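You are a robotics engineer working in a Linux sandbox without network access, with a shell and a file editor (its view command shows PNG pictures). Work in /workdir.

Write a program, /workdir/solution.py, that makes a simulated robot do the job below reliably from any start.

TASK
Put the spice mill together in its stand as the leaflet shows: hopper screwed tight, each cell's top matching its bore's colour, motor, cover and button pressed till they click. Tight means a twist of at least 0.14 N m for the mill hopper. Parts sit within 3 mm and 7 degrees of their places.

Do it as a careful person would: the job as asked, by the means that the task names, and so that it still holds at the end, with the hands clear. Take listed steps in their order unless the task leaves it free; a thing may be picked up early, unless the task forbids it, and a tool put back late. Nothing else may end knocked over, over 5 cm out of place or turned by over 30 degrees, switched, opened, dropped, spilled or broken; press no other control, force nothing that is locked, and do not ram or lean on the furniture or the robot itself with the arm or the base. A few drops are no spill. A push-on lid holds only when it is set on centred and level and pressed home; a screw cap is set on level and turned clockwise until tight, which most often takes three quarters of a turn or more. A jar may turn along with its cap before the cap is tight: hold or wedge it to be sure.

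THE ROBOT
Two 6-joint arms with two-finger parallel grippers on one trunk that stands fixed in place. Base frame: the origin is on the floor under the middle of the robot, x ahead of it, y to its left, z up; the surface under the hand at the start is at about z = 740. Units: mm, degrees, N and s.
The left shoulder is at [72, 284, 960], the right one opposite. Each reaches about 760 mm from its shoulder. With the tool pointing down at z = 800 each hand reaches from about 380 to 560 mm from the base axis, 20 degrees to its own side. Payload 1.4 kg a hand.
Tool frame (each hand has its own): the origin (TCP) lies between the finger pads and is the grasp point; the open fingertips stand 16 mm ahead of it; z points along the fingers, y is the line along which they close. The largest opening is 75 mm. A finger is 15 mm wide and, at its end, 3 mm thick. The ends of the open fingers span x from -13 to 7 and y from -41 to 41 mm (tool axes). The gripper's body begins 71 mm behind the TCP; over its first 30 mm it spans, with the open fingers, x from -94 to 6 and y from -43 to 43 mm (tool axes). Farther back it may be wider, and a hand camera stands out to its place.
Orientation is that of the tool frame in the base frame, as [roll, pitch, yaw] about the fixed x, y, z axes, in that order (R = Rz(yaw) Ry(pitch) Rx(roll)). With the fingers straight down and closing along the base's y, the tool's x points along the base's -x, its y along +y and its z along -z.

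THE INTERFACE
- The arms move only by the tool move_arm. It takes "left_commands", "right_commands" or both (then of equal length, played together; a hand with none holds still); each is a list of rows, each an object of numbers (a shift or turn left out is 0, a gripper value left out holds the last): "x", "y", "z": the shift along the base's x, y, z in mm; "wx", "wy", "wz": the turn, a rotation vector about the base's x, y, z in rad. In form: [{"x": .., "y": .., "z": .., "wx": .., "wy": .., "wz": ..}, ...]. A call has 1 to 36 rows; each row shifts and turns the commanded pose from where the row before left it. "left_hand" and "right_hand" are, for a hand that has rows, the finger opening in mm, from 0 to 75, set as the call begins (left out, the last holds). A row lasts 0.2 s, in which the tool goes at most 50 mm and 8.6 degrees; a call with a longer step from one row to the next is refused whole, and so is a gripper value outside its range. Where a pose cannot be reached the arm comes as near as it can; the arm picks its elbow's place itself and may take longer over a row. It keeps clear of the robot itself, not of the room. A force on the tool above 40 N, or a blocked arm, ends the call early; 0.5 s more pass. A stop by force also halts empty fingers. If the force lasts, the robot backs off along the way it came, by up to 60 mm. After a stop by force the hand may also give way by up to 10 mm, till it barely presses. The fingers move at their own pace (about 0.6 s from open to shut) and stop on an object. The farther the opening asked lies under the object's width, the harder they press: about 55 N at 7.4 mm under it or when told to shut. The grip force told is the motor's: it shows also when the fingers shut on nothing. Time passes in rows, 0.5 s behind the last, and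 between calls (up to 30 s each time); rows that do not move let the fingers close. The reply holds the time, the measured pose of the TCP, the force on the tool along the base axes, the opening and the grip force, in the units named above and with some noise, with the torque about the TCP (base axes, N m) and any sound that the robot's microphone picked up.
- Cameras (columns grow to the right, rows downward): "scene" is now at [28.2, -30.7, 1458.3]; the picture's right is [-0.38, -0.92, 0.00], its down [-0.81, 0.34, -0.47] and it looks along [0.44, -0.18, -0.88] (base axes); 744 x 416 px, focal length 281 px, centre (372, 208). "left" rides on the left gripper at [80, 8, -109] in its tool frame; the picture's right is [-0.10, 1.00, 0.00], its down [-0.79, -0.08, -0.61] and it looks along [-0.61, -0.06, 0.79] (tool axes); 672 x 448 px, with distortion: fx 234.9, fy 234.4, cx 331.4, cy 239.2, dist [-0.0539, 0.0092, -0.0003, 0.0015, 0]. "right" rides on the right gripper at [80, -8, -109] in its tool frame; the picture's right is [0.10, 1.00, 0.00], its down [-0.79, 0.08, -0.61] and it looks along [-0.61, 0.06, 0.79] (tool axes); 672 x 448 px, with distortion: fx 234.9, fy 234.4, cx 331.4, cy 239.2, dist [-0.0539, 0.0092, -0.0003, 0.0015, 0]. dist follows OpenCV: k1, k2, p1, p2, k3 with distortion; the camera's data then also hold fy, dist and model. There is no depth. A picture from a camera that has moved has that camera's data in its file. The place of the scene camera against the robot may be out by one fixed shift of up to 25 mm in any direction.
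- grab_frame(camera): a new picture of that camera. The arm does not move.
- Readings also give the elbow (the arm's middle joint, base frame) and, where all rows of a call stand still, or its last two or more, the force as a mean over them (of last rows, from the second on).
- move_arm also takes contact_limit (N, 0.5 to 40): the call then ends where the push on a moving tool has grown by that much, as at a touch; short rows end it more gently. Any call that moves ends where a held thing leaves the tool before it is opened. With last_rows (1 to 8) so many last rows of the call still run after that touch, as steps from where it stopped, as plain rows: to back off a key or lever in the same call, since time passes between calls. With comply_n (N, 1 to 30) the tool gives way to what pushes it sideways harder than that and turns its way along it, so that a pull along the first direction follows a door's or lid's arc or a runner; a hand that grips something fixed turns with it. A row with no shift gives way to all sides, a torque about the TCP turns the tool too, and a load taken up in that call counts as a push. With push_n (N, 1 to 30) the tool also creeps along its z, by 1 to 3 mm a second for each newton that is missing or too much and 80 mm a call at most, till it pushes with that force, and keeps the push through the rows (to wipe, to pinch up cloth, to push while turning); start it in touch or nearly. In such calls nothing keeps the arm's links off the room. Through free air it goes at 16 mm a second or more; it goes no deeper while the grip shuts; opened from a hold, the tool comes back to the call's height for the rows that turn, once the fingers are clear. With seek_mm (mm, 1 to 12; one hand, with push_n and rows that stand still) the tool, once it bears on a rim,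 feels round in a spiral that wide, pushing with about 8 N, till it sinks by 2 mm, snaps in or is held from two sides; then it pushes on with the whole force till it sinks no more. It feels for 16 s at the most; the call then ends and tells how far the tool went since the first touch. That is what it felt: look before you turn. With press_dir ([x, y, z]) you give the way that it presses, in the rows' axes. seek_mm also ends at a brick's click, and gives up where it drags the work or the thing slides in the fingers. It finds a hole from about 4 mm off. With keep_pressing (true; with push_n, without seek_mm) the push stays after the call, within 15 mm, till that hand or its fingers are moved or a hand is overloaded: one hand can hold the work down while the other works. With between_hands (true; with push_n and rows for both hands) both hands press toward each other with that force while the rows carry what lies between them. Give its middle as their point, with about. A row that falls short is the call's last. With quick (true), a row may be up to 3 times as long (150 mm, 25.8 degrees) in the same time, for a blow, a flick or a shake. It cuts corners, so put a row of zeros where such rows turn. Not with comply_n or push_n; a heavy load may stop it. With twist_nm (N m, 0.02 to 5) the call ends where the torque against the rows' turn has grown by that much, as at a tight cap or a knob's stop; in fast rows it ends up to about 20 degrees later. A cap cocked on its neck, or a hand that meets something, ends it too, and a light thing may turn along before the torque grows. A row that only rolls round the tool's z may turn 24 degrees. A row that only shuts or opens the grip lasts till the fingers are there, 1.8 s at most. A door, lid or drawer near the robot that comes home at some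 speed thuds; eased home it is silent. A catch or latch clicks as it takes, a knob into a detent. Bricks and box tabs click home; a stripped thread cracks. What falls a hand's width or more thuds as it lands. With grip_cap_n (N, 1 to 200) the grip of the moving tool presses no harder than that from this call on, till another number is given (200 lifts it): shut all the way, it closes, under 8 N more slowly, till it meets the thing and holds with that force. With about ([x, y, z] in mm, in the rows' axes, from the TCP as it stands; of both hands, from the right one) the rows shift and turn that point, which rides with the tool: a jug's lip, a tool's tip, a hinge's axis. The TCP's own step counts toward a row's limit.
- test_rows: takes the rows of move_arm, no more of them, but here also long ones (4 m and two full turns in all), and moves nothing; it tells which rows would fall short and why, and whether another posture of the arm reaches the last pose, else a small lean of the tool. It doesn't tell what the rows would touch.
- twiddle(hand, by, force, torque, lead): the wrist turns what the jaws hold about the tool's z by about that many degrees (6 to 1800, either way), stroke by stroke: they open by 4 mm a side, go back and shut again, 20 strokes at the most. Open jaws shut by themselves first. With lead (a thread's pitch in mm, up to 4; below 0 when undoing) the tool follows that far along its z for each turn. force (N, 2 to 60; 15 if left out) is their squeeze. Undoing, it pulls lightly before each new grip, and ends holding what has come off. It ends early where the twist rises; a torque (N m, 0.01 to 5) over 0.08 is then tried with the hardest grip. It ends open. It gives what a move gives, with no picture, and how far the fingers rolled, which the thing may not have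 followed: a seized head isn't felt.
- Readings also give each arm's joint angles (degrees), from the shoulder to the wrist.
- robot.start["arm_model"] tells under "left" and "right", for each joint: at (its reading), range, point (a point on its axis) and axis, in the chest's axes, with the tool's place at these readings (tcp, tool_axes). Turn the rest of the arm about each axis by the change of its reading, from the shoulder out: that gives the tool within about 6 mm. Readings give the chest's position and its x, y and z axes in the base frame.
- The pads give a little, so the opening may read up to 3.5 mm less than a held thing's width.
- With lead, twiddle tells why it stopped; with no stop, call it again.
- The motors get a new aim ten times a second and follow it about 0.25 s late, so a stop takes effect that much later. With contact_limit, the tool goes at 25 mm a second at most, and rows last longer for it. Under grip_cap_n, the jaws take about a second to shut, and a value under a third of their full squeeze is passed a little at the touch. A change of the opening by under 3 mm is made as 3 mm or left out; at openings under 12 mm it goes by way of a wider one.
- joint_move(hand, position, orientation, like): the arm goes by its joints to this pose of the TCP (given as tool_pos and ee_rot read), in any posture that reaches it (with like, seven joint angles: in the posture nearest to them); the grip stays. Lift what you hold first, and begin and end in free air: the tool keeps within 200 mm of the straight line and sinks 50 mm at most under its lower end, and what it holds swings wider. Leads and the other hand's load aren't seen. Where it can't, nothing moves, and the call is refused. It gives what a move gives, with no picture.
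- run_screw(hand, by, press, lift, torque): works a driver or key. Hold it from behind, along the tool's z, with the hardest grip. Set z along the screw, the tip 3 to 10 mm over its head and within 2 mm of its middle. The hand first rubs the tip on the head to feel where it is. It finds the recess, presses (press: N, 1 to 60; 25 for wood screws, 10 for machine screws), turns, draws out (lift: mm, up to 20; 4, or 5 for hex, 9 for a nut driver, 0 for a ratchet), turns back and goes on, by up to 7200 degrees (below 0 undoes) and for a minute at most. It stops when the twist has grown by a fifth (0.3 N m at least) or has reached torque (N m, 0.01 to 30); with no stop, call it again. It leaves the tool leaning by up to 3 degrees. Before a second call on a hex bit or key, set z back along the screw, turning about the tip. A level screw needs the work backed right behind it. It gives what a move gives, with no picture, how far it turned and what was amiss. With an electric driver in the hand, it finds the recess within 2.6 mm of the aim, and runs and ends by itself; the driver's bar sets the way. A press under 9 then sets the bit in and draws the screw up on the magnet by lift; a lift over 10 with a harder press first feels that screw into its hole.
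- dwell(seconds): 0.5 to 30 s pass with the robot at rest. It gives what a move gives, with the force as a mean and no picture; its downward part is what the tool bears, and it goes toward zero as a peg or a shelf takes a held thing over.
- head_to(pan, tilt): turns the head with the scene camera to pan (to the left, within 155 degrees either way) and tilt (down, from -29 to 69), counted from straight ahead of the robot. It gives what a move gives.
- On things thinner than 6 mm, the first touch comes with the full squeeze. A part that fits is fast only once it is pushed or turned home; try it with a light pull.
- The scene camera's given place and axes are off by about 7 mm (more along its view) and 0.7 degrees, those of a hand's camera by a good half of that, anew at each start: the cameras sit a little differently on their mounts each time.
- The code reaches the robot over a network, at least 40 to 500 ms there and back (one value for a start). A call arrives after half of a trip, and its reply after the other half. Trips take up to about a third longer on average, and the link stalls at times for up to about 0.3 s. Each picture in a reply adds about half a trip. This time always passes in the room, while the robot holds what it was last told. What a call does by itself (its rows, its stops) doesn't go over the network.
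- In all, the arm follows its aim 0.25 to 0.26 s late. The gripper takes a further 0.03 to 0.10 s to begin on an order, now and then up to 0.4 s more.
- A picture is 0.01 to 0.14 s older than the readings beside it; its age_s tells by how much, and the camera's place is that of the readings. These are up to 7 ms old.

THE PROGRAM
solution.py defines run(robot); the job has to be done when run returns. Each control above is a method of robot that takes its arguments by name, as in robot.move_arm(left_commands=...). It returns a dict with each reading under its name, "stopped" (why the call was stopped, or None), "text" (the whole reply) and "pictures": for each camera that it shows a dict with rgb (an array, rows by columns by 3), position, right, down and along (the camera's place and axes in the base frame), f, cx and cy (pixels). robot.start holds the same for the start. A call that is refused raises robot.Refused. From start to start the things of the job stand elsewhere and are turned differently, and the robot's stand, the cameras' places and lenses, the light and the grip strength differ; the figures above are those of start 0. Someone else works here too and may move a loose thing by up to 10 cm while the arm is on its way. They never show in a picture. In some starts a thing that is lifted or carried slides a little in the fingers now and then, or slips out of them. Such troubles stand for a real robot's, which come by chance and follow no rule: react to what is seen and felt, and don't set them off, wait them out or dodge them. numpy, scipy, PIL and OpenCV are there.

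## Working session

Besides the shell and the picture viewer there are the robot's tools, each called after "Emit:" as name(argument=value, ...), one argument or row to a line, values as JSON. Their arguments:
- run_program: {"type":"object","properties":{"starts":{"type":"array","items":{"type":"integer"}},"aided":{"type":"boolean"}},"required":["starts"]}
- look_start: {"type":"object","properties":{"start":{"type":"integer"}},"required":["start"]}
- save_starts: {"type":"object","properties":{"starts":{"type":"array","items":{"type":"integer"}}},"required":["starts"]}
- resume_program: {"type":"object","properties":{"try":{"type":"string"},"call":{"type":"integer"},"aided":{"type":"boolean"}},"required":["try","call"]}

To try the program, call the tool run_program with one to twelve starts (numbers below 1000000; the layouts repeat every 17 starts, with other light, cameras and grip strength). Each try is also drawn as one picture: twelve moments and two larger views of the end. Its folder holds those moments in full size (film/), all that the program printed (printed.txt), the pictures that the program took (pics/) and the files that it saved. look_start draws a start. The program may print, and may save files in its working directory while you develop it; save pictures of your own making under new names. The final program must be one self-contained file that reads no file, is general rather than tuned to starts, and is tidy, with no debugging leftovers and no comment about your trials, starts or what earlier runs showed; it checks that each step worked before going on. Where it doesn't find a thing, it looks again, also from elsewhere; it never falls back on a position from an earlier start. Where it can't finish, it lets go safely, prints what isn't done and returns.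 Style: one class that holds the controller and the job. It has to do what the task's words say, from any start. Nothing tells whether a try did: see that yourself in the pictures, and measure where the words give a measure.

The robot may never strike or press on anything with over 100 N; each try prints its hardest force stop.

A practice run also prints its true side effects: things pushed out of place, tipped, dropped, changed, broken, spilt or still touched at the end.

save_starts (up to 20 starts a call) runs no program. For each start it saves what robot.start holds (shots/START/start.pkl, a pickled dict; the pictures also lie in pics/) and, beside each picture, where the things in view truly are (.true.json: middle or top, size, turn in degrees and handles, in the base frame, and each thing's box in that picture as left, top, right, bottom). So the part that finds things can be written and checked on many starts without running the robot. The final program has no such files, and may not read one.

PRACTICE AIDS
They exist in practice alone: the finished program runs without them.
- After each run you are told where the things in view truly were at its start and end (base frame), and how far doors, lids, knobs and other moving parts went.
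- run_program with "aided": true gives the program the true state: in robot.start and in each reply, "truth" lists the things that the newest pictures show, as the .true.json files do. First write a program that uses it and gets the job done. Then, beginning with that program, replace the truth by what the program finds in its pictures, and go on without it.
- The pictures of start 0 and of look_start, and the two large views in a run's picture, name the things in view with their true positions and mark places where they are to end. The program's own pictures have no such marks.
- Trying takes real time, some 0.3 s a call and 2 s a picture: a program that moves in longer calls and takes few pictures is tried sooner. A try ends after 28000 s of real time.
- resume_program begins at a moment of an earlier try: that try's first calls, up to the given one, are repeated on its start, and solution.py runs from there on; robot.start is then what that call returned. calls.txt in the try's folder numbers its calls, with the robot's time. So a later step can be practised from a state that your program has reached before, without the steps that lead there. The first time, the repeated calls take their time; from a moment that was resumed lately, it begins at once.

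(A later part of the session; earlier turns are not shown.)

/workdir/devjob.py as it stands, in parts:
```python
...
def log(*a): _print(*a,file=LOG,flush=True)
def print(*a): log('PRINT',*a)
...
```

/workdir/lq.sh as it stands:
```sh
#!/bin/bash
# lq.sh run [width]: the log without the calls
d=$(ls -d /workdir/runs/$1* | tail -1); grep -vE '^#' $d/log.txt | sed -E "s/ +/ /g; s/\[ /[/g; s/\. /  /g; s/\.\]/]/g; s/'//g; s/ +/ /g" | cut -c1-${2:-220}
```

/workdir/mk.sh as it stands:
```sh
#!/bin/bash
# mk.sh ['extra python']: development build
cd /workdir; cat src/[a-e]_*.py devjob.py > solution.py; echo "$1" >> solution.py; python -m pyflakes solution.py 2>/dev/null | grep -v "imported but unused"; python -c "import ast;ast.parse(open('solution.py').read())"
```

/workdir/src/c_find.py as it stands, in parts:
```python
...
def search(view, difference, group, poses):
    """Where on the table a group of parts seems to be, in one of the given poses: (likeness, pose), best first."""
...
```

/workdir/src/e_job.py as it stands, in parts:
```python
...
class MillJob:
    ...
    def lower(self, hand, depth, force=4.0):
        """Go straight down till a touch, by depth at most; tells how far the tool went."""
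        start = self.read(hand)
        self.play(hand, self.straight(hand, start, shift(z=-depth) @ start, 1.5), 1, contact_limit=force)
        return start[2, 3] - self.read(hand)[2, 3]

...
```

```bash
cd /workdir && ./lq.sh 031 200
```

```text
STEP stand_0 real 1 cpu 1
 DETECT 13s lost [cone] stand [483 44] [12.6 3.4 0 ]; foot [584 159] [18 4.9 0 ]; hopper [586 -121] [17 -3.7 0 ]; motor [626 13] [18.4 1.5 0 ]; cell0 [726 3] [280 68.3 -8.1]; cell1 [457 -102] [7.5 -4.
 locate left [stand] m 0.57 moved [-8.8 -5.4 0 ] axis [-0 0 57.3] truth [470 41 751] t0 y109.0 est-truth [3.8 -1.9 0 ] err [0.4 0.2 1.2 -0.1 0 0.1]
 plan stand left pitch 20 yaw -30 0.6s
 locate left [stand] m 0.49 moved [-1 -0.5 0.1] axis [-0.1 -0 57.3] truth [470 41 751] t0 y109.0 est-truth [2.8 -2.4 0.1] err [3 1.3 -0.7 -0.2 0.2 -0.2]
 plan stand left pitch 20 yaw -20 0.5s
 locate left [stand] m 0.56 moved [1.4 0.8 -0.1] axis [-0.1 -0 57.3] truth [470 41 751] t0 y109.0 est-truth [4.2 -1.6 -0 ] err [1.4 0.9 0.9 -0.4 0.2 -0.7]
 AT play < line < take < fetch < place_stand
PRINT stand: the stand slipped out of the fingers
STEP stand_15 real 38 cpu 17
 DETECT 22s lost [cone] stand [471 46] [3.9 -2.4 0 ]; foot [575 152] [8.5 -1.7 0 ]; hopper [576 -126] [7.1 -8.9 -0 ]; motor [616 7] [8.4 -4.3 0 ]; cell0 [445 -72] [-1.3 -7.1 -0.1]; cell1 [447 -108] [-
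 locate left [stand] m 0.55 moved [-0.8 0.2 0 ] axis [0 0.1 57.3] truth [467 48 751] t0 y114.0 est-truth [3.1 -2.1 0 ] err [1.4 0.9 0.8 -0.1 0.1 -1 ]
 plan stand left pitch 20 yaw -50 0.6s
 locate left [stand] m 0.53 moved [-0.9 -0.8 0 ] axis [0.1 0 57.3] truth [467 48 751] t0 y114.0 est-truth [2.2 -2.9 0.1] err [2.8 1.7 -0.4 -0.4 0 -1.1]
 plan stand left pitch 20 yaw -30 0.5s
 locate left [stand] m 0.49 moved [0.2 0.5 0 ] axis [0 0 57.3] truth [467 48 751] t0 y114.0 est-truth [2.4 -2.4 0.1] err [2.3 1.5 -0.9 -0.3 0.2 -1.1]
 load stand m 0.33 (0.33 0.43) change [0 0 0 0 0 0] axis [0.7 -0.3 57.3] truth [458 54 807] t5 y111.0 est-truth [1.5 -1.5 -1.6]
 locate left [stand] m 0.66 moved [1.8 -0.5 0 ] axis [0 0 57.3] truth [321 52 751] t0 y91.0 est-truth [1.3 -2.8 0 ] err [1.5 1.8 -0.9 -0.1 0.2 -1.1]
 locate left [stand] m 0.68 moved [0.4 0.2 -0.1] axis [0 0 57.3] truth [321 52 751] t0 y91.0 est-truth [1.7 -2.5 -0.1] err [0.9 1.7 0.7 -0.1 -0.1 -1.4]
 locate right [stand] m 0.52 moved [-0.6 2.9 -0.1] axis [0.1 0.1 57.3] truth [321 52 751] t0 y91.0 est-truth [1.1 0.4 -0.2] err [2.2 -7.7 -1.7 -0.7 -0.1 -0.6]
STEP foot_44 real 108 cpu 42
 plan foot left pitch 45 yaw -10 0.8s
 locate left [foot] m 0.51 moved [-3.9 0.3 -0 ] axis [-0 -0.1 57.3] truth [566 154 762] t0 y-81.0 est-truth [4.3 -1.3 -0 ] err [1.6 1.2 0.5 0 0 -1.2]
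 plan foot left pitch 20 yaw -20 0.4s
 locate left [foot] m 0.51 moved [-0.3 -0.3 -0.1] axis [0.1 -0.2 57.3] truth [566 154 762] t0 y-81.0 est-truth [3.9 -1.5 -0.1] err [2.7 1.4 0.7 -0.8 -0.3 -1.4]
 load foot m 0.54 (0.54 0.54) change [-1.4 0.3 1.4 -0.2 -0.4 0.1] axis [0 -0 57.3] truth [560 157 816] t0 y-81.0 est-truth [5.1 -2.1 -0.2]
 locate left [stand] m 0.58 moved [0.7 -0.8 0.1] axis [-0 0.1 57.3] truth [321 52 751] t0 y91.0 est-truth [1.8 -0.4 -0.1] err [0.7 3.4 -0.7 -0.4 0.3 -1.5]
 load foot m 0.45 (0.45 0.42) change [0 0 0 -0.1 -0 0 ] axis [0.4 -0.7 57.3] truth [315 53 809] t1 y-101.0 est-truth [3.4 -0.4 -1 ]
 locate right [stand] m 0.65 moved [-0.3 0.9 0 ] axis [-0 0.1 57.3] truth [321 52 751] t0 y91.0 est-truth [1.5 0.5 -0.1] err [2.2 -8.3 -2.2 -0.7 0.1 -0.9]
 locate left [stand] m 0.58 moved [-0.7 -1.2 -0.1] axis [0 0.1 57.3] truth [321 52 751] t0 y91.0 est-truth [0.8 -0.7 -0.2] err [1 4.2 -0.5 -0.3 0.2 -1.6]
 COMPARE foot miss [1.4 3.7 10.9] tilt [0.2 -0.2 0 ] load change [-0.7 0.7 2.1] m [64 45 57 44] relerr [0.3 -0.3 0.9] true tilt 0
 locate right [stand] m 0.66 moved [0.5 0.9 -0 ] axis [0 0.1 57.3] truth [321 52 751] t0 y91.0 est-truth [1.3 0.2 -0.2] err [1.9 -8.8 -2.1 -0.7 0.1 -0.9]
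 locate left [stand] m 0.59 moved [-0.5 -0.9 -0 ] axis [0 0.1 57.3] truth [321 52 751] t0 y91.0 est-truth [0.8 -0.7 -0.2] err [1.2 4.6 -0.3 -0.3 0.2 -1.6]
 COMPARE foot miss [1.5 -0.8 6.4] tilt [-0.1 -0.2 0 ] load change [0 0.1 -0.4] m [65 45 59 45] relerr [0.5 0.3 0.4] true tilt 0
 locate right [stand] m 0.65 moved [0.3 0.6 0 ] axis [0 0.1 57.3] truth [321 52 751] t0 y91.0 est-truth [1.1 -0.1 -0.2] err [1.8 -9.1 -2.1 -0.7 0.1 -0.9]
 locate left [stand] m 0.58 moved [0.1 -0.1 0 ] axis [0 0.2 57.3] truth [321 52 751] t0 y91.0 est-truth [1.2 -0.2 -0.2] err [1.2 4.6 -0.3 -0.2 0.2 -1.6]
 COMPARE foot miss [-1.7 0.7 1.3] tilt [-0.2 0 -0 ] load change [-0.6 0.3 -0.5] m [65 47 58 41] relerr [-0.7 -0.1 0.3] true tilt 0
 locate right [stand] m 0.67 moved [0 0.2 -0 ] axis [0 0.1 57.3] truth [321 52 751] t0 y91.0 est-truth [1.2 -0 -0.2] err [1.8 -9.1 -2.1 -0.8 0.1 -0.9]
 locate left [stand] m 0.60 moved [-0.2 -0.1 -0 ] axis [0.1 0.1 57.3] truth [321 52 751] t0 y91.0 est-truth [1 -0.1 -0.3] err [1.2 4.6 -0.3 -0.2 0.2 -1.6]
 COMPARE foot miss [0.9 -0.4 3.6] tilt [-0.1 -0.1 0 ] load change [0.8 -0.1 0 ] m [66 49 59 45] relerr [-0.1 -0.3 0.6] true tilt 0
 SINK needed 17.6 gone 17.5
 locate left [stand] m 0.63 moved [0.7 0.4 0 ] axis [0 0.1 57.3] truth [321 52 751] t0 y91.0 est-truth [1.7 0.2 -0.2] err [1.2 4.3 -0.7 -0.2 0.3 -1.7]
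 PROUD foot 0.7 m 0.52 tilt 0.9 truth [322 52 770] t0 y-101.0 est-truth [0.7 0.3 -0.2]
PRINT foot 0.7060449469788637
STEP cone_76 real 161 cpu 48
 DETECT 0s lost [cone] 
 DETECT 0s lost [cone] 
 DETECT 0s lost [cone] 
 DETECT 0s lost [cone] 
 DETECT 0s lost [cone] 
 DETECT 0s lost [] cone [663 -9] [-14.8 -15.1 0 ]
 locate right [cone] m 0.57 moved [4.5 4.4 -0 ] axis [-0 -0 57.3] truth [678 6 773] t0 y-16.0 est-truth [-10.3 -10.6 -0 ] err [-1 -7.2 0 -0.8 0.5 -0.6]
 plan cone left pitch 55 yaw -20 0.1s
 locate left [cone] m 0.64 moved [4.6 2 -0.2] axis [-0 0 57.3] truth [678 6 773] t0 y-16.0 est-truth [-5.7 -8.7 -0.3] err [-9 -3.3 -1.6 0.5 0.8 -2.5]
 plan cone left pitch 55 yaw -20 0.1s
 locate left [cone] m 0.65 moved [0.2 -0.3 0.2] axis [-0 -0 57.3] truth [678 6 773] t0 y-16.0 est-truth [-5.5 -9 -0.1] err [-9.2 -3.2 -2.9 0.5 0.6 -2.5]
 load cone m 0.46 (0.46 0.50) change [1 0 -1.3 0.1 0.1 -0.1] axis [1 -0.4 57.3] truth [657 17 820] t2 y-15.0 est-truth [-8.5 -9.5 0.6]
 locate left [foot, stand] m 0.57 moved [-4.7 -1.8 -0 ] axis [0.2 0.2 57.3] truth [322 52 770] t0 y-101.0 est-truth [-4 -1.5 -0.2] err [-5.1 2.9 -2.1 0.5 -1 -3.3]
 load cone m 0.39 (0.39 0.45) change [5.4 0.4 3 -0.2 -0.2 0.2] axis [-1.6 0.3 57.3] truth [333 54 847] t1 y-32.0 est-truth [-3.2 -0.3 -0.4]
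 locate right [foot, stand] m 0.62 moved [1.1 0.1 0 ] axis [0.2 0.2 57.3] truth [322 52 770] t0 y-101.0 est-truth [-2.9 -1.4 -0.2] err [-1.2 -9.6 -2.8 -0.8 0.3 -1 ]
 locate left [foot, stand] m 0.57 moved [-1.1 -0.2 0 ] axis [0.2 0.1 57.3] truth [322 52 770] t0 y-101.0 est-truth [-4 -1.5 -0.2] err [-4.5 3.3 -2.1 0.4 -1.1 -3.4]
 COMPARE cone miss [-2.4 1.4 6.6] tilt [1.3 0.5 -0 ] load change [-0.1 0.5 1.3] m [61 47 56 53] relerr [1.1 0.8 0.6] true tilt 1
 locate right [foot, stand] m 0.62 moved [0.6 0 0 ] axis [0.2 0.2 57.3] truth [322 52 770] t0 y-101.0 est-truth [-3.3 -1.5 -0.2] err [-1.6 -9.6 -2.8 -0.7 0.3 -1 ]
 locate left [foot, stand] m 0.56 moved [-0.6 -0.1 -0 ] axis [0.2 0.2 57.3] truth [322 52 770] t0 y-101.0 est-truth [-4 -1.6 -0.2] err [-4.3 3.3 -2 0.4 -1.1 -3.4]
 COMPARE cone miss [0.1 -0.2 6.9] tilt [0.3 0.2 -0 ] load change [0.1 0.2 -0.1] m [61 47 56 52] relerr [1.4 0.8 0.9] true tilt 0
 SINK needed 38.9 gone 37.8
 locate left [stand, foot] m 0.58 moved [0.3 -0.3 0.1] axis [0.2 0.2 57.3] truth [321 52 751] t0 y91.0 est-truth [-2.8 -1.9 -0.1] err [-4 3.6 -2.6 0.5 -1 -3.4]
 PROUD cone 0.2 m 0.65 tilt 0.3 truth [322 51 793] t0 y-31.0 est-truth [-3.7 -0.8 -0.1]
PRINT cone 0.17518850430292332
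STEP hopper_119 real 232 cpu 54
 plan hopper left pitch 50 yaw -40 0.6s
 locate left [hopper] m 0.55 moved [-11.1 3.5 0.2] axis [-0.3 0.3 57.3] truth [569 -117 760] t0 y89.0 est-truth [-6.2 -3.5 0.2] err [-4.8 0.2 -5.4 1.1 -0.2 -3.2]
 plan hopper left pitch 45 yaw -40 0.0s
 locate left [hopper] m 0.59 moved [-1 -1.1 -0 ] axis [-0.4 0.3 57.3] truth [569 -117 760] t0 y89.0 est-truth [-7.2 -4.6 0.2] err [-3.7 1.5 -5.1 1.1 -0.1 -3.1]
 load hopper m 0.55 (0.55 0.55) change [-0.2 0.3 0.4 -0.2 0.3 0.2] axis [0.1 -0.6 57.3] truth [553 -107 811] t1 y90.0 est-truth [-4.8 -3 0.9]
 locate left [foot, cone] m 0.59 moved [0.8 0.3 -0 ] axis [0.3 -0.1 57.3] truth [322 51 770] t0 y-100.0 est-truth [-2.9 -0.6 -0.2] err [-3.3 3.6 -2.1 0.4 -0.2 -3 ]
 load hopper m 0.60 (0.60 0.60) change [-0 0.1 -0 -0 -0.1 0 ] axis [0.2 0.2 57.3] truth [319 49 874] t1 y90.0 est-truth [-3 2.1 -0.5]
 locate right [foot, cone] m 0.66 moved [0.1 -1.2 0.1] axis [0.2 0.1 57.3] truth [322 51 770] t0 y-100.0 est-truth [-2.8 -1.8 -0.1] err [-1.8 -9 -3.1 -0.6 0.4 -1 ]
 locate left [foot, cone] m 0.57 moved [-0.4 0.6 -0.1] axis [0.2 -0.1 57.3] truth [322 51 770] t0 y-100.0 est-truth [-3.2 -1.2 -0.2] err [-3.2 3.4 -1.5 0.2 -0.3 -3 ]
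 COMPARE hopper miss [1 -0.8 43.2] tilt [-0.4 -0 0 ] load change [0.7 -1.9 0.7] m [65 62 57 63] relerr [0.2 0.3 0.2] true tilt 0
 locate right [foot, cone] m 0.62 moved [0.6 0.6 0 ] axis [0.1 0.2 57.3] truth [322 51 770] t0 y-100.0 est-truth [-2.6 -0.6 -0.2] err [-2 -9.3 -3.3 -0.4 0.4 -1.1]
 locate left [foot, cone] m 0.47 moved [-0.2 0.2 0 ] axis [0.4 0 57.3] truth [322 51 770] t0 y-100.0 est-truth [-2.8 -0.4 -0.2] err [-3.5 3.7 -1.2 -0 -0.5 -2.9]
 COMPARE hopper miss [1 -2 1.6] tilt [-0.2 0.4 0 ] load change [1.3 -1.3 -0.2] m [61 73 46 61] relerr [1.4 -0.9 -0.4] true tilt 0
 locate right [foot, cone] m 0.62 moved [0 -0.4 0 ] axis [0.2 0.1 57.3] truth [322 51 770] t0 y-100.0 est-truth [-2.8 -0.7 -0.2] err [-2 -9.2 -3.3 -0.4 0.5 -1.1]
 locate left [foot, cone] m 0.44 moved [-0.5 -0.2 -0.1] axis [0.3 -0 57.3] truth [322 51 770] t0 y-100.0 est-truth [-3.3 -1 -0.2] err [-3.4 3.9 -1 -0.1 -0.7 -2.9]
 COMPARE hopper miss [1.3 -0.5 2 ] tilt [0.3 -0 -0 ] load change [-0.2 0.3 -0 ] m [61 72 43 61] relerr [0.5 -0.7 -0.1] true tilt 1
 locate right [foot, cone] m 0.69 moved [0.5 0.2 0 ] axis [0.3 0.2 57.3] truth [322 51 770] t0 y-100.0 est-truth [-2.8 -0.8 -0.2] err [-2.1 -9.2 -3.4 -0.2 0.6 -1.1]
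 locate left [foot, cone] m 0.48 moved [0 -0.2 0.2] axis [0.3 0.1 57.3] truth [322 51 770] t0 y-100.0 est-truth [-2.8 -0.9 -0 ] err [-3.4 4 -1.4 -0.2 -0.7 -2.9]
 COMPARE hopper miss [-1 1.5 3.1] tilt [-0 0.1 -0 ] load change [0.5 -0.1 0.1] m [69 75 48 62] relerr [1.2 -0.4 0.1] true tilt 0
 locate right [foot, cone] m 0.69 moved [-0.1 -0 -0 ] axis [0.3 0.2 57.3] truth [322 51 770] t0 y-100.0 est-truth [-2.9 -1 -0 ] err [-2.1 -9.2 -3.5 -0.1 0.6 -1.1]
 locate left [foot, cone] m 0.45 moved [-0.3 0.4 -0 ] axis [0.4 0.1 57.3] truth [322 51 770] t0 y-100.0 est-truth [-3.2 -0.5 -0.1] err [-3.3 3.9 -1.3 -0.3 -0.7 -2.9]
 COMPARE hopper miss [0.4 -0.7 3.4] tilt [-0.1 -0.2 0 ] load change [-0.3 0.1 -0.1] m [68 71 45 57] relerr [1.6 -0.6 0.4] true tilt 0
 SINK needed 6.4 gone 6.8
 locate left [stand, foot, cone] m 0.51 moved [0.5 -0.3 0.1] axis [0.3 0.2 57.3] truth [321 52 751] t0 y91.0 est-truth [-1.8 -1.8 0 ] err [-2.9 3.7 -2.3 -0.1 -0.6 -2.9]
 PROUD hopper 5.4 m 0.59 tilt 1.8 truth [322 51 809] t0 y90.0 est-truth [-2.5 -0.6 0 ]
PRINT hopper 5.414690053087384
 locate left [stand, foot] m 0.50 moved [-0.7 1.3 -0.1] axis [0.1 0.3 57.3] truth [321 52 751] t0 y91.0 est-truth [-2.5 -0.6 -0.1] err [-2.2 2.2 -0.4 -1.2 0.8 -2.9]
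 locate left [stand, foot, cone] m 0.51 moved [0.4 -0.5 0 ] axis [0.2 0.4 57.3] truth [321 52 751] t0 y91.0 est-truth [-2.1 -1.1 -0.1] err [-2.8 3.2 0.1 -0.3 -0.4 -3.3]
 PROUD hopper 0.6 m 0.55 tilt 0.8 truth [322 53 804] t0 y-107.0 est-truth [-2.9 -1.8 -0.1]
PRINT hopper 0.6421522568480214
STEP motor_190 real 381 cpu 63
 plan motor left pitch 38 yaw -20 0.1s
 locate left [motor] m 0.70 moved [-4.1 -0.8 0 ] axis [-0.1 0.1 57.3] truth [608 11 769] t0 y109.0 est-truth [-2.1 -3.4 0 ] err [-2.5 -0.1 -2.8 0.3 0.1 -3 ]
 plan motor left pitch 38 yaw -40 0.0s
 locate left [motor] m 0.64 moved [-0.4 -0.5 -0.1] axis [-0.1 0.1 57.3] truth [608 11 769] t0 y109.0 est-truth [-2.5 -3.9 -0 ] err [-2 0.5 -1.9 0.1 -0.2 -3 ]
 load motor m 0.57 (0.57 0.57) change [-2.8 0.1 0.5 0.1 -0.1 0.1] axis [0 0.2 57.3] truth [597 17 824] t0 y109.0 est-truth [0.2 -2.7 0.4]
 locate left [hopper, foot] m 0.43 moved [-0.3 1.2 0.1] axis [0.1 0.5 57.3] truth [322 53 804] t0 y-107.0 est-truth [-3.1 -0.6 0 ] err [-1.6 2 -3.3 0.6 0.4 -3 ]
 load motor m 0.61 (0.61 0.61) change [0 0.1 -0 -0.3 -0.1 0 ] axis [0.3 -1.1 57.3] truth [316 53 880] t1 y106.0 est-truth [0.3 -0.6 -2 ]
 locate right [hopper, foot] m 0.43 moved [-1.3 -2.4 -0 ] axis [-0 0.3 57.3] truth [322 53 804] t0 y-107.0 est-truth [-4.4 -3 0 ] err [-1.6 -8.4 -3.7 -0.3 0.6 -1.1]
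 locate left [hopper, foot] m 0.44 moved [0.4 1.6 -0.1] axis [-0.1 0.4 57.3] truth [322 53 804] t0 y-107.0 est-truth [-4 -1.4 -0.1] err [-2 0.9 -2.9 0.8 0.4 -2.9]
 COMPARE motor miss [-0.5 2 11.2] tilt [0.5 0.2 -0 ] load change [-2.5 0.3 2.5] m [42 62 44 63] relerr [1.6 0.1 -0.8] true tilt 0
 locate right [hopper, foot] m 0.42 moved [-0.3 -1.2 -0 ] axis [-0.1 0.2 57.3] truth [322 53 804] t0 y-107.0 est-truth [-4.3 -2.6 -0.1] err [-1.5 -8 -3.5 -0.4 0.6 -1.1]
 locate left [hopper, foot] m 0.45 moved [0.5 0.9 -0.1] axis [-0.1 0.3 57.3] truth [322 53 804] t0 y-107.0 est-truth [-3.8 -1.7 -0.1] err [-2.3 0.6 -2.7 0.8 0.4 -2.9]
 COMPARE motor miss [1.2 -0.3 3.8] tilt [-0.2 -0.3 0 ] load change [0 -0.4 0.3] m [41 63 44 62] relerr [1 0.1 -0.2] true tilt 1
 locate right [hopper, foot] m 0.41 moved [-0.4 -0.8 0 ] axis [-0.1 0.2 57.3] truth [322 53 804] t0 y-107.0 est-truth [-4.3 -2.5 -0.1] err [-1.4 -7.8 -3.6 -0.5 0.6 -1.1]
 locate left [hopper, foot] m 0.46 moved [0.2 0.4 -0.1] axis [-0 0.3 57.3] truth [322 53 804] t0 y-107.0 est-truth [-4 -2.1 -0.2] err [-2.4 0.4 -2.4 0.9 0.4 -2.9]
 COMPARE motor miss [-0.1 -1.4 2.4] tilt [0 -0.3 0 ] load change [0.1 -0.5 -0.1] m [41 59 46 62] relerr [0.7 -0.1 0.4] true tilt 1
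 locate right [hopper, foot] m 0.42 moved [-0 -0.1 0 ] axis [-0.1 0.3 57.3] truth [322 53 804] t0 y-107.0 est-truth [-4.1 -2.2 -0.2] err [-1.4 -7.8 -3.5 -0.5 0.6 -1.1]
 locate left [hopper, foot] m 0.47 moved [-0.3 -0 0.1] axis [-0.1 0.3 57.3] truth [322 53 804] t0 y-107.0 est-truth [-4.3 -2.2 -0.1] err [-2.4 0.4 -2.6 0.9 0.4 -2.9]
 COMPARE motor miss [-1 0.9 2.7] tilt [-0.1 0.2 -0 ] load change [-0.2 0.3 0.2] m [41 63 46 62] relerr [1.1 0.2 -0.3] true tilt 1
 locate right [hopper, foot] m 0.41 moved [0.2 -0.1 -0 ] axis [-0.1 0.3 57.3] truth [322 53 804] t0 y-107.0 est-truth [-4.1 -2.4 -0.2] err [-1.4 -7.7 -3.5 -0.5 0.6 -1.1]
 locate left [hopper, foot] m 0.45 moved [0.2 0.1 -0 ] axis [-0 0.2 57.3] truth [322 53 804] t0 y-107.0 est-truth [-4 -2.2 -0.2] err [-2.4 0.4 -2.5 0.9 0.4 -2.9]
 COMPARE motor miss [-0.2 -1 3.1] tilt [-0 0.2 -0 ] load change [0.1 -0.1 -0.4] m [41 64 45 63] relerr [0.9 0.2 0.1] true tilt 1
 locate right [hopper, foot] m 0.41 moved [-0.1 0 0 ] axis [-0.1 0.2 57.3] truth [322 53 804] t0 y-107.0 est-truth [-4.1 -2.2 -0.2] err [-1.4 -7.7 -3.5 -0.5 0.6 -1.1]
 locate left [hopper, foot] m 0.46 moved [-0.1 0.3 0.1] axis [-0.1 0.2 57.3] truth [322 53 804] t0 y-107.0 est-truth [-4.2 -1.9 -0.1] err [-2.4 0.3 -2.7 0.9 0.4 -2.9]
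 COMPARE motor miss [0.1 0.5 3.1] tilt [0.1 0 0 ] load change [-0.2 0.1 0.3] m [40 64 45 62] relerr [1 -0.3 0.1] true tilt 1
 SINK needed 10.1 gone 9.7
 locate left [stand, foot, cone, hopper] m 0.45 moved [1.3 -0.5 -0.1] axis [0.2 0.2 57.3] truth [321 52 751] t0 y91.0 est-truth [-1.8 -1.6 -0.2] err [-2.5 0.1 -1.9 0.9 0 -3 ]
 PROUD motor 1.3 m 0.63 tilt 0.3 truth [322 53 847] t0 y106.0 est-truth [-2.4 -2.2 -0.2]
PRINT motor 1.287410278730249
 locate left [stand, foot, cone, hopper, motor] m 0.67 moved [-0.5 1.2 0 ] axis [0.2 0.2 57.3] truth [321 52 751] t0 y91.0 est-truth [-2.3 -0.4 -0.2] err [-2.1 -1 -2.5 -0.3 0.9 -2.6]
STEP cell0_241 real 471 cpu 73
 plan cell0 right pitch 0 yaw -0 0.0s
 locate right [cell0] m 0.78 moved [-0.3 -1 -0 ] axis [57.1 4.5 -0 ] truth [446 -65 755] t90 y-85.0 est-truth [-4.3 -4.2 -0.1] err [-2.3 -6.7 -0.5 -1.1 0.1 -1 ]
 plan cell0 right pitch 0 yaw 5 0.0s
 locate right [cell0] m 0.78 moved [0.2 0.1 -0.1] axis [57.1 4.7 -0.1] truth [446 -65 755] t90 y-85.0 est-truth [-4 -4.1 -0.2] err [-2.8 -6.7 0.6 -1.1 -0.1 -1.1]
 load cell0 m 0.68 (0.68 0.68) change [-0.2 -0.4 1 0 0.1 -0.1] axis [57.1 5.1 -0.4] truth [446 -66 808] t90 y-85.0 est-truth [-3.8 -4.9 0.7]
 plan cell0 right pitch -30 yaw 65 0.0s
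 locate right [cell0] m 0.86 moved [-2.5 -0.2 0 ] axis [22.7 52.6 0 ] truth [282 -204 747] t90 y-24.0 est-truth [-4.4 -5.3 -0 ] err [-1.1 -7.1 1.8 -1.5 -0.8 -0.5]
 plan cell0 right pitch -30 yaw 67 0.0s
 locate right [cell0] m 0.85 moved [0.1 0.2 -0.1] axis [22.7 52.6 0.1] truth [282 -204 747] t90 y-24.0 est-truth [-4.3 -5.1 -0.1] err [-1.1 -7.2 2 -1.6 -0.8 -0.5]
 load cell0 m 0.68 (0.68 0.68) change [2.9 -0.3 0.9 -0 -0.1 0.1] axis [22.1 52.8 0.3] truth [286 -197 800] t90 y-23.0 est-truth [-3.6 -5.6 1.4]
 locate right [motor] m 0.71 moved [-0 -0.8 0 ] axis [0.3 0.2 57.3] truth [322 53 846] t0 y106.0 est-truth [-2.9 -1.9 -0.1] err [-0.4 -6.4 -5.7 -0.7 0.5 -1.5]
 load cell0 m 0.80 (0.80 0.82) change [-0.2 -0 0.3 -0 -0.1 0.1] axis [-0.1 -0.1 57.3] truth [310 58 926] t3 y-42.0 est-truth [-0 0.4 -1.4]
 locate left [motor] m 0.66 moved [0.1 -1.3 -0.1] axis [0.2 0.2 57.3] truth [322 53 846] t0 y106.0 est-truth [-2.8 -3.1 -0.3] err [-1.5 0.2 1.5 0.2 -0.4 -2.7]
 locate right [motor] m 0.55 moved [1.1 0.2 0 ] axis [0.1 0.2 57.3] truth [322 53 846] t0 y106.0 est-truth [-1.7 -2.9 -0.2] err [-1.1 -6.6 -5.8 -0.7 0.6 -1.3]
 COMPARE cell0 miss [-5 -1.3 6.3] tilt [-0.7 1.7 -0 ] load change [-2.5 -2 0.9] m [65 62 55 79] relerr [1.6 0.3 0.3] true tilt 4
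 locate left [motor] m 0.67 moved [-0.7 -0.4 -0 ] axis [0.1 0.3 57.3] truth [322 53 846] t0 y106.0 est-truth [-2.3 -3.2 -0.3] err [-1.1 0.4 1.7 0.3 -0.3 -2.8]
 locate right [motor] m 0.60 moved [0.3 0.3 -0.1] axis [0.1 0.3 57.3] truth [322 53 846] t0 y106.0 est-truth [-2 -3 -0.3] err [-1.3 -6.7 -5.6 -0.6 0.6 -1.2]
 COMPARE cell0 miss [-0.6 1.3 5.3] tilt [-0.6 0.7 -0 ] load change [-0.7 0.2 -1.3] m [66 71 60 79] relerr [0.6 0.9 -1.8] true tilt 2
 locate left [motor] m 0.67 moved [-0.3 0 0.1] axis [0.2 0.4 57.3] truth [322 53 846] t0 y106.0 est-truth [-2.3 -3 -0.3] err [-0.9 0.4 1.6 0.3 -0.4 -2.9]
 locate right [motor] m 0.57 moved [0.1 -0.1 -0.1] axis [0.2 0.4 57.3] truth [322 53 846] t0 y106.0 est-truth [-2.2 -3.1 -0.3] err [-1.3 -6.7 -5.4 -0.6 0.6 -1.1]
 COMPARE cell0 miss [-0.1 -0.5 3.5] tilt [-0.3 -0.1 0 ] load change [-0.1 -0.9 0.8] m [66 72 57 70] relerr [0.8 1 -0.5] true tilt 1
 SINK needed 13.5 gone 12.0
 locate right [stand, foot, cone, hopper, motor] m 0.71 moved [0.4 -0.4 0.1] axis [0.2 0.3 57.3] truth [321 52 751] t0 y91.0 est-truth [-1.2 -3.1 -0.3] err [-1.3 -6.3 -6.7 -0.7 0.7 -1.1]
 PROUD cell0 -0.3 m 0.64 tilt 0.3 truth [311 59 870] t0 y-36.0 est-truth [-1.1 -3.7 -0.2]
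PRINT cell0 -0.2667888915365211
STEP cell1_287 real 547 cpu 79
END real 547 cpu 79
```

View /workdir/runs/031_start10/film.png

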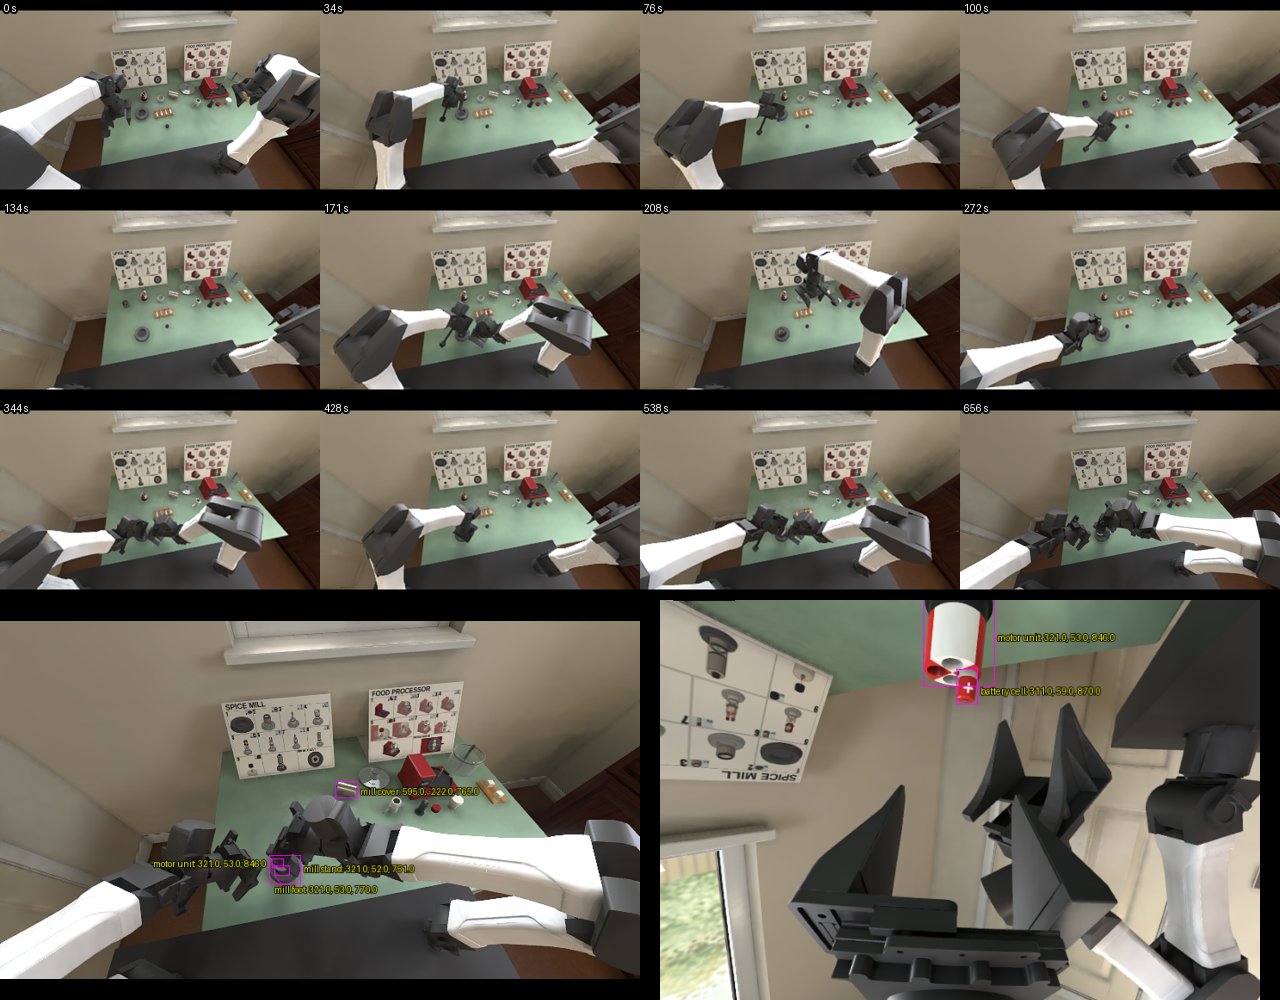

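```bash
cd /workdir && ./mk.sh && cat > ls.py <<'E'
import sys,glob,re
for run in sys.argv[1:]:
  for d in sorted(glob.glob(f'/workdir/runs/{run}*')):
    print('==',d.split('/')[-1]); out=''; n=0; tb=False
    for l in open(d+'/log.txt'):
        l=re.sub(r' +',' ',l.strip()).replace("'",'').replace('[ ','[')
        if l.startswith('#'):
            c=l.split()[0]
            if 'force' in l.lower() and 'contact_limit' not in l: out+=f' FORCE{c}'
        elif l.startswith('STEP'): print(out[:420]); out=l.split()[1]+':'; last=None
        elif l.startswith('plan'):
            p=l.split(); t=p[2][0].upper()+p[4]
            if not out.endswith(t): out+=' '+t
        elif l.startswith('COMPARE'): n+=1
        elif l.startswith('SINK'): p=l.split(); out+=f' c{n} sink{float(p[4])-float(p[2]):+.0f}'; n=0
        elif l.startswith('PROUD'): p=l.split(); out+=f' proud {p[2]}/{p[4]} '+(re.search(r'truth \[\S+ \S+ (\S+?)\.?\] (t\S+)',l).expand(r'z\1 \2') if 'truth' in l else '')
        elif l.startswith('DETECT'): out+=' D'+re.search(r'lost (\[.*?\])',l).group(1).replace(' ','') if not l.startswith('DETECT 0s') else ' d'
        elif l.startswith('AT'): out+=(f' c{n}' if n else '')+f' {c} <'+l[3:].replace(' < ','<')+'>'; n=0
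        elif l.startswith('PRINT') and ':' in l: out+=' !'+l.split(':',1)[1]
        elif l.startswith('Traceback'): tb=True
        elif l.startswith('END'): print(out[:420]); out=l
        elif tb and not l.startswith(('locate','load')): out=out[-250:]+' | '+l
    print(out)
E
python ls.py 031
```

```text
== 031_start10

stand_0: D[cone] L20 #15 <play<line<take<fetch<place_stand> ! the stand slipped out of the fingers
stand_15: D[cone] L20
foot_44: L45 L20 c4 sink-0 proud 0.7/0.52 z770 t0
cone_76: d d d d d d L55 c2 sink-1 proud 0.2/0.65 z793 t0
hopper_119: L50 L45 c5 sink+0 proud 5.4/0.59 z809 t0 proud 0.6/0.55 z804 t0
motor_190: L38 c6 sink-0 proud 1.3/0.63 z847 t0
cell0_241: R0 R-30 c3 sink-2 proud -0.3/0.64 z870 t0
cell1_287:
END real 547 cpu 79
```

Emit:
run_program(
  starts=[0,1,2,3,4,5],
  aided=true,
)

```text
start 0: the program ran to its end; ended at 477 s after 183 calls; force stops 0; side effects: none; picture: runs/032_start0/film.png
truly, at the start (base frame, mm): mill stand middle [375.0, -142.0, 751.0], turned 112.0 degrees; mill foot middle [668.0, -267.0, 762.0], turned 116.0 degrees; grinding cone middle [421.0, -452.0, 773.0], turned 97.0 degrees; battery cell middle [259.0, -291.0, 755.0], turned -104.0 degrees; battery cell middle [251.0, -324.0, 755.0], turned -104.0 degrees; battery cell middle [243.0, -357.0, 755.0], turned -104.0 degrees; battery cell middle [235.0, -390.0, 755.0], turned -104.0 degrees; mill hopper middle [397.0, -377.0, 760.0], turned 115.0 degrees; motor unit middle [538.0, -232.0, 769.0], turned -101.0 degrees; mill cover middle [326.0, -532.0, 765.0], turned -109.0 degrees; mill button middle [409.0, -586.0, 747.0], turned -30.0 degrees; whipping paddle middle [103.0, -576.0, 769.0], turned -120.0 degrees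; drive spindle middle [12.0, -624.0, 777.0], turned -135.0 degrees; processor lid middle [237.0, -682.0, 765.0], turned 135.0 degrees; processor base middle [38.0, -775.0, 807.0], turned -135.0 degrees; cell rest middle [247.0, -341.0, 747.0], turned -104.0 degrees
truly, at the end (base frame, mm): mill stand middle [317.0, -52.0, 751.0], turned 139.0 degrees; mill foot middle [317.0, -52.0, 770.0], turned 123.0 degrees; grinding cone middle [317.0, -53.0, 793.0], turned 105.0 degrees; battery cell middle [259.0, -291.0, 755.0], turned -104.0 degrees; battery cell middle [251.0, -324.0, 755.0], turned -104.0 degrees; battery cell middle [243.0, -357.0, 755.0], turned -104.0 degrees; battery cell middle [235.0, -390.0, 755.0], turned -104.0 degrees; mill hopper middle [317.0, -52.0, 804.0], turned -28.0 degrees; motor unit middle [520.0, -138.0, 769.0], turned -79.0 degrees; mill cover middle [326.0, -532.0, 765.0], turned -109.0 degrees; mill button middle [409.0, -586.0, 747.0], turned -30.0 degrees; cell rest middle [247.0, -341.0, 747.0], turned -104.0 degrees; spice mill leaflet middle [649.0, -538.0, 873.0], turned -134.0 degrees
  File "solution.py", line 1043, in locate
    self.correct_scene(together[0])
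    ~~~~~~~~~~~~~~~~~~^^^^^^^^^^^^^
  File "solution.py", line 961, in correct_scene
    self.things[member] = frame(way) @ self.things[member]
                                       ~~~~~~~~~~~^^^^^^^^
KeyError: 'cell2'

built 4

start 1: the program ran to its end; ended at 370 s after 110 calls; force stops 0; side effects: none; picture: runs/032_start1/film.png
truly, at the start (base frame, mm): mill stand middle [522.0, 139.0, 751.0], turned -87.0 degrees; mill foot middle [633.0, 14.0, 762.0], turned -2.0 degrees; grinding cone middle [502.0, 270.0, 773.0], turned 55.0 degrees; battery cell middle [473.0, -12.0, 755.0], turned -96.0 degrees; battery cell middle [470.0, -45.0, 755.0], turned -96.0 degrees; battery cell middle [467.0, -79.0, 755.0], turned -96.0 degrees; battery cell middle [463.0, -113.0, 755.0], turned -96.0 degrees; mill hopper middle [370.0, -64.0, 760.0], turned 130.0 degrees; motor unit middle [559.0, -66.0, 769.0], turned 151.0 degrees; mill cover middle [630.0, 190.0, 765.0], turned -82.0 degrees; mill button middle [400.0, 147.0, 747.0], turned 8.0 degrees; drive spindle middle [450.0, -433.0, 777.0], turned -90.0 degrees; paddle knob middle [450.0, -500.0, 748.0], turned 180.0 degrees; food pusher middle [450.0, -569.0, 767.0], turned -90.0 degrees; whipping paddle middle [480.0, -335.0, 769.0], turned -75.0 degrees; processor base middle [575.0, -521.0, 807.0], turned -90.0 degrees
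truly, at the end (base frame, mm): mill stand middle [302.0, 42.0, 751.0], turned -102.0 degrees; mill foot middle [302.0, 42.0, 770.0], turned 27.0 degrees; grinding cone middle [502.0, 270.0, 773.0], turned 55.0 degrees; battery cell middle [473.0, -12.0, 755.0], turned -96.0 degrees; battery cell middle [470.0, -45.0, 755.0], turned -96.0 degrees; battery cell middle [467.0, -79.0, 755.0], turned -96.0 degrees; battery cell middle [463.0, -113.0, 755.0], turned -96.0 degrees; mill hopper middle [370.0, -64.0, 760.0], turned 130.0 degrees; motor unit middle [559.0, -66.0, 769.0], turned 151.0 degrees; mill cover middle [630.0, 190.0, 765.0], turned -82.0 degrees; mill button middle [400.0, 147.0, 747.0], turned 8.0 degrees; food pusher middle [450.0, -569.0, 767.0], turned -90.0 degrees; drive spindle middle [450.0, -433.0, 777.0], turned -90.0 degrees; paddle knob middle [450.0, -500.0, 748.0], turned 180.0 degrees
built 2

start 2: the program ran to its end; ended at 297 s after 87 calls; force stops 0; side effects: none; picture: runs/032_start2/film.png
truly, at the start (base frame, mm): mill stand middle [632.0, 31.0, 751.0], turned -50.0 degrees; mill foot middle [489.0, 76.0, 762.0], turned 12.0 degrees; grinding cone middle [398.0, 95.0, 773.0], turned -33.0 degrees; battery cell middle [454.0, -63.0, 755.0], turned -86.0 degrees; battery cell middle [456.0, -97.0, 755.0], turned -86.0 degrees; battery cell middle [459.0, -131.0, 755.0], turned -86.0 degrees; battery cell middle [461.0, -165.0, 755.0], turned -86.0 degrees; mill hopper middle [481.0, 167.0, 760.0], turned 43.0 degrees; motor unit middle [596.0, -182.0, 769.0], turned -134.0 degrees; mill cover middle [599.0, 160.0, 765.0], turned 168.0 degrees; mill button middle [283.0, 137.0, 747.0], turned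 -101.0 degrees; cell rest middle [457.0, -114.0, 747.0], turned -86.0 degrees; whipping paddle middle [480.0, -335.0, 769.0], turned -75.0 degrees; drive spindle middle [450.0, -433.0, 777.0], turned -90.0 degrees; paddle knob middle [450.0, -500.0, 748.0], turned 180.0 degrees; processor lid middle [650.0, -315.0, 765.0], turned 180.0 degrees
truly, at the end (base frame, mm): mill stand middle [324.0, -46.0, 751.0], turned -62.0 degrees; mill foot middle [324.0, -45.0, 770.0], turned 31.0 degrees; grinding cone middle [398.0, 95.0, 773.0], turned -33.0 degrees; battery cell middle [454.0, -63.0, 755.0], turned -86.0 degrees; battery cell middle [456.0, -97.0, 755.0], turned -86.0 degrees; battery cell middle [459.0, -131.0, 755.0], turned -86.0 degrees; battery cell middle [461.0, -165.0, 755.0], turned -86.0 degrees; mill hopper middle [481.0, 167.0, 760.0], turned 43.0 degrees; motor unit middle [596.0, -182.0, 769.0], turned -134.0 degrees; mill cover middle [599.0, 160.0, 765.0], turned 168.0 degrees; mill button middle [283.0, 137.0, 747.0], turned -101.0 degrees; food pusher middle [450.0, -569.0, 767.0], turned -90.0 degrees; drive spindle middle [450.0, -433.0, 777.0], turned -90.0 degrees; paddle knob middle [450.0, -500.0, 748.0], turned 180.0 degrees
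built 2

start 3: the program ran to its end; ended at 979 s after 317 calls; force stops 0; side effects: none; picture: runs/032_start3/film.png
truly, at the start (base frame, mm): mill stand middle [615.0, 106.0, 751.0], turned -17.0 degrees; mill foot middle [597.0, -120.0, 762.0], turned -29.0 degrees; grinding cone middle [331.0, 270.0, 773.0], turned 163.0 degrees; battery cell middle [492.0, 16.0, 755.0], turned -95.0 degrees; battery cell middle [489.0, -18.0, 755.0], turned -95.0 degrees; battery cell middle [486.0, -52.0, 755.0], turned -95.0 degrees; battery cell middle [483.0, -86.0, 755.0], turned -95.0 degrees; mill hopper middle [541.0, 228.0, 760.0], turned 3.0 degrees; motor unit middle [355.0, 185.0, 769.0], turned 57.0 degrees; mill cover middle [354.0, -65.0, 765.0], turned 165.0 degrees; mill button middle [497.0, 110.0, 747.0], turned 0.0 degrees; drive spindle middle [450.0, -383.0, 777.0], turned -90.0 degrees; paddle knob middle [450.0, -450.0, 748.0], turned 180.0 degrees; food pusher middle [450.0, -519.0, 767.0], turned -90.0 degrees; whipping paddle middle [480.0, -285.0, 769.0], turned -75.0 degrees; processor base middle [575.0, -471.0, 807.0], turned -90.0 degrees
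truly, at the end (base frame, mm): mill stand middle [335.0, 69.0, 751.0], turned -27.0 degrees; mill foot middle [335.0, 69.0, 770.0], turned -25.0 degrees; grinding cone middle [335.0, 69.0, 793.0], turned 109.0 degrees; battery cell middle [492.0, 16.0, 755.0], turned -95.0 degrees; battery cell middle [489.0, -18.0, 755.0], turned -95.0 degrees; battery cell middle [486.0, -52.0, 755.0], turned -95.0 degrees; battery cell middle [483.0, -86.0, 755.0], turned -95.0 degrees; mill hopper middle [335.0, 69.0, 804.0], turned 117.0 degrees; motor unit middle [335.0, 69.0, 846.0], turned 48.0 degrees; mill cover middle [354.0, -65.0, 765.0], turned 165.0 degrees; mill button middle [497.0, 110.0, 747.0], turned 0.0 degrees; cell rest middle [487.0, -35.0, 747.0], turned -95.0 degrees; whipping paddle middle [480.0, -285.0, 769.0], turned -75.0 degrees; processor lid middle [650.0, -265.0, 765.0], turned 180.0 degrees; drive spindle middle [450.0, -383.0, 777.0], turned -90.0 degrees; processor base middle [575.0, -471.0, 807.0], turned -90.0 degrees
  File "solution.py", line 1043, in locate
    self.correct_scene(together[0])
    ~~~~~~~~~~~~~~~~~~^^^^^^^^^^^^^
  File "solution.py", line 961, in correct_scene
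    self.things[member] = frame(way) @ self.things[member]
                                       ~~~~~~~~~~~^^^^^^^^
KeyError: 'cell3'

built 5

start 4: the program ran to its end; ended at 217 s after 82 calls; force stops 0; side effects: none; picture: runs/032_start4/film.png
truly, at the start (base frame, mm): mill stand middle [588.0, 339.0, 751.0], turned 92.0 degrees; mill foot middle [640.0, 151.0, 762.0], turned -152.0 degrees; grinding cone middle [428.0, 331.0, 773.0], turned -102.0 degrees; battery cell middle [393.0, 142.0, 755.0], turned -66.0 degrees; battery cell middle [407.0, 111.0, 755.0], turned -66.0 degrees; battery cell middle [421.0, 80.0, 755.0], turned -66.0 degrees; battery cell middle [436.0, 49.0, 755.0], turned -66.0 degrees; mill hopper middle [582.0, 64.0, 760.0], turned 133.0 degrees; motor unit middle [540.0, 186.0, 769.0], turned 100.0 degrees; mill cover middle [571.0, -49.0, 765.0], turned -151.0 degrees; mill button middle [488.0, 301.0, 747.0], turned 110.0 degrees; drive spindle middle [450.0, -383.0, 777.0], turned -90.0 degrees; paddle knob middle [450.0, -450.0, 748.0], turned 180.0 degrees; whipping paddle middle [480.0, -285.0, 769.0], turned -75.0 degrees; food pusher middle [450.0, -519.0, 767.0], turned -90.0 degrees; processor base middle [575.0, -471.0, 807.0], turned -90.0 degrees
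truly, at the end (base frame, mm): mill stand middle [318.0, -50.0, 751.0], turned 24.0 degrees; mill foot middle [318.0, -50.0, 770.0], turned 159.0 degrees; grinding cone middle [428.0, 331.0, 773.0], turned -102.0 degrees; battery cell middle [393.0, 142.0, 755.0], turned -66.0 degrees; battery cell middle [407.0, 111.0, 755.0], turned -66.0 degrees; battery cell middle [421.0, 80.0, 755.0], turned -66.0 degrees; battery cell middle [436.0, 49.0, 755.0], turned -66.0 degrees; mill hopper middle [582.0, 64.0, 760.0], turned 133.0 degrees; motor unit middle [540.0, 186.0, 769.0], turned 100.0 degrees; mill cover middle [571.0, -49.0, 765.0], turned -151.0 degrees; mill button middle [488.0, 301.0, 747.0], turned 110.0 degrees; food pusher middle [450.0, -519.0, 767.0], turned -90.0 degrees; paddle knob middle [450.0, -450.0, 748.0], turned 180.0 degrees; drive spindle middle [450.0, -383.0, 777.0], turned -90.0 degrees
built 2

start 5: the program ran to its end; ended at 1030 s after 554 calls; force stops 0; side effects: none; picture: runs/032_start5/film.png
truly, at the start (base frame, mm): mill stand middle [533.0, 283.0, 751.0], turned 14.0 degrees; mill foot middle [638.0, 102.0, 762.0], turned 137.0 degrees; grinding cone middle [597.0, -10.0, 773.0], turned -45.0 degrees; battery cell middle [451.0, 83.0, 755.0], turned -105.0 degrees; battery cell middle [443.0, 50.0, 755.0], turned -105.0 degrees; battery cell middle [434.0, 17.0, 755.0], turned -105.0 degrees; battery cell middle [425.0, -16.0, 755.0], turned -105.0 degrees; mill hopper middle [308.0, 130.0, 760.0], turned -58.0 degrees; motor unit middle [547.0, 66.0, 769.0], turned 69.0 degrees; mill cover middle [586.0, -189.0, 765.0], turned 92.0 degrees; mill button middle [490.0, 162.0, 747.0],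 turned -164.0 degrees; drive spindle middle [500.0, -433.0, 777.0], turned -90.0 degrees; cell rest middle [438.0, 34.0, 747.0], turned -105.0 degrees; paddle knob middle [500.0, -500.0, 748.0], turned 180.0 degrees; whipping paddle middle [530.0, -335.0, 769.0], turned -75.0 degrees; food pusher middle [500.0, -569.0, 767.0], turned -90.0 degrees
truly, at the end (base frame, mm): mill stand middle [300.0, -48.0, 751.0], turned -16.0 degrees; mill foot middle [301.0, -49.0, 770.0], turned 76.0 degrees; grinding cone middle [301.0, -49.0, 793.0], turned -87.0 degrees; battery cell middle [451.0, 83.0, 755.0], turned -105.0 degrees; battery cell middle [443.0, 50.0, 755.0], turned -105.0 degrees; battery cell middle [434.0, 17.0, 755.0], turned -105.0 degrees; battery cell middle [425.0, -16.0, 755.0], turned -105.0 degrees; mill hopper middle [301.0, -49.0, 804.0], turned 100.0 degrees; motor unit middle [337.0, -650.0, 769.0], turned -150.0 degrees; mill cover middle [586.0, -189.0, 765.0], turned 92.0 degrees; mill button middle [490.0, 162.0, 747.0], turned -164.0 degrees
built 4
```

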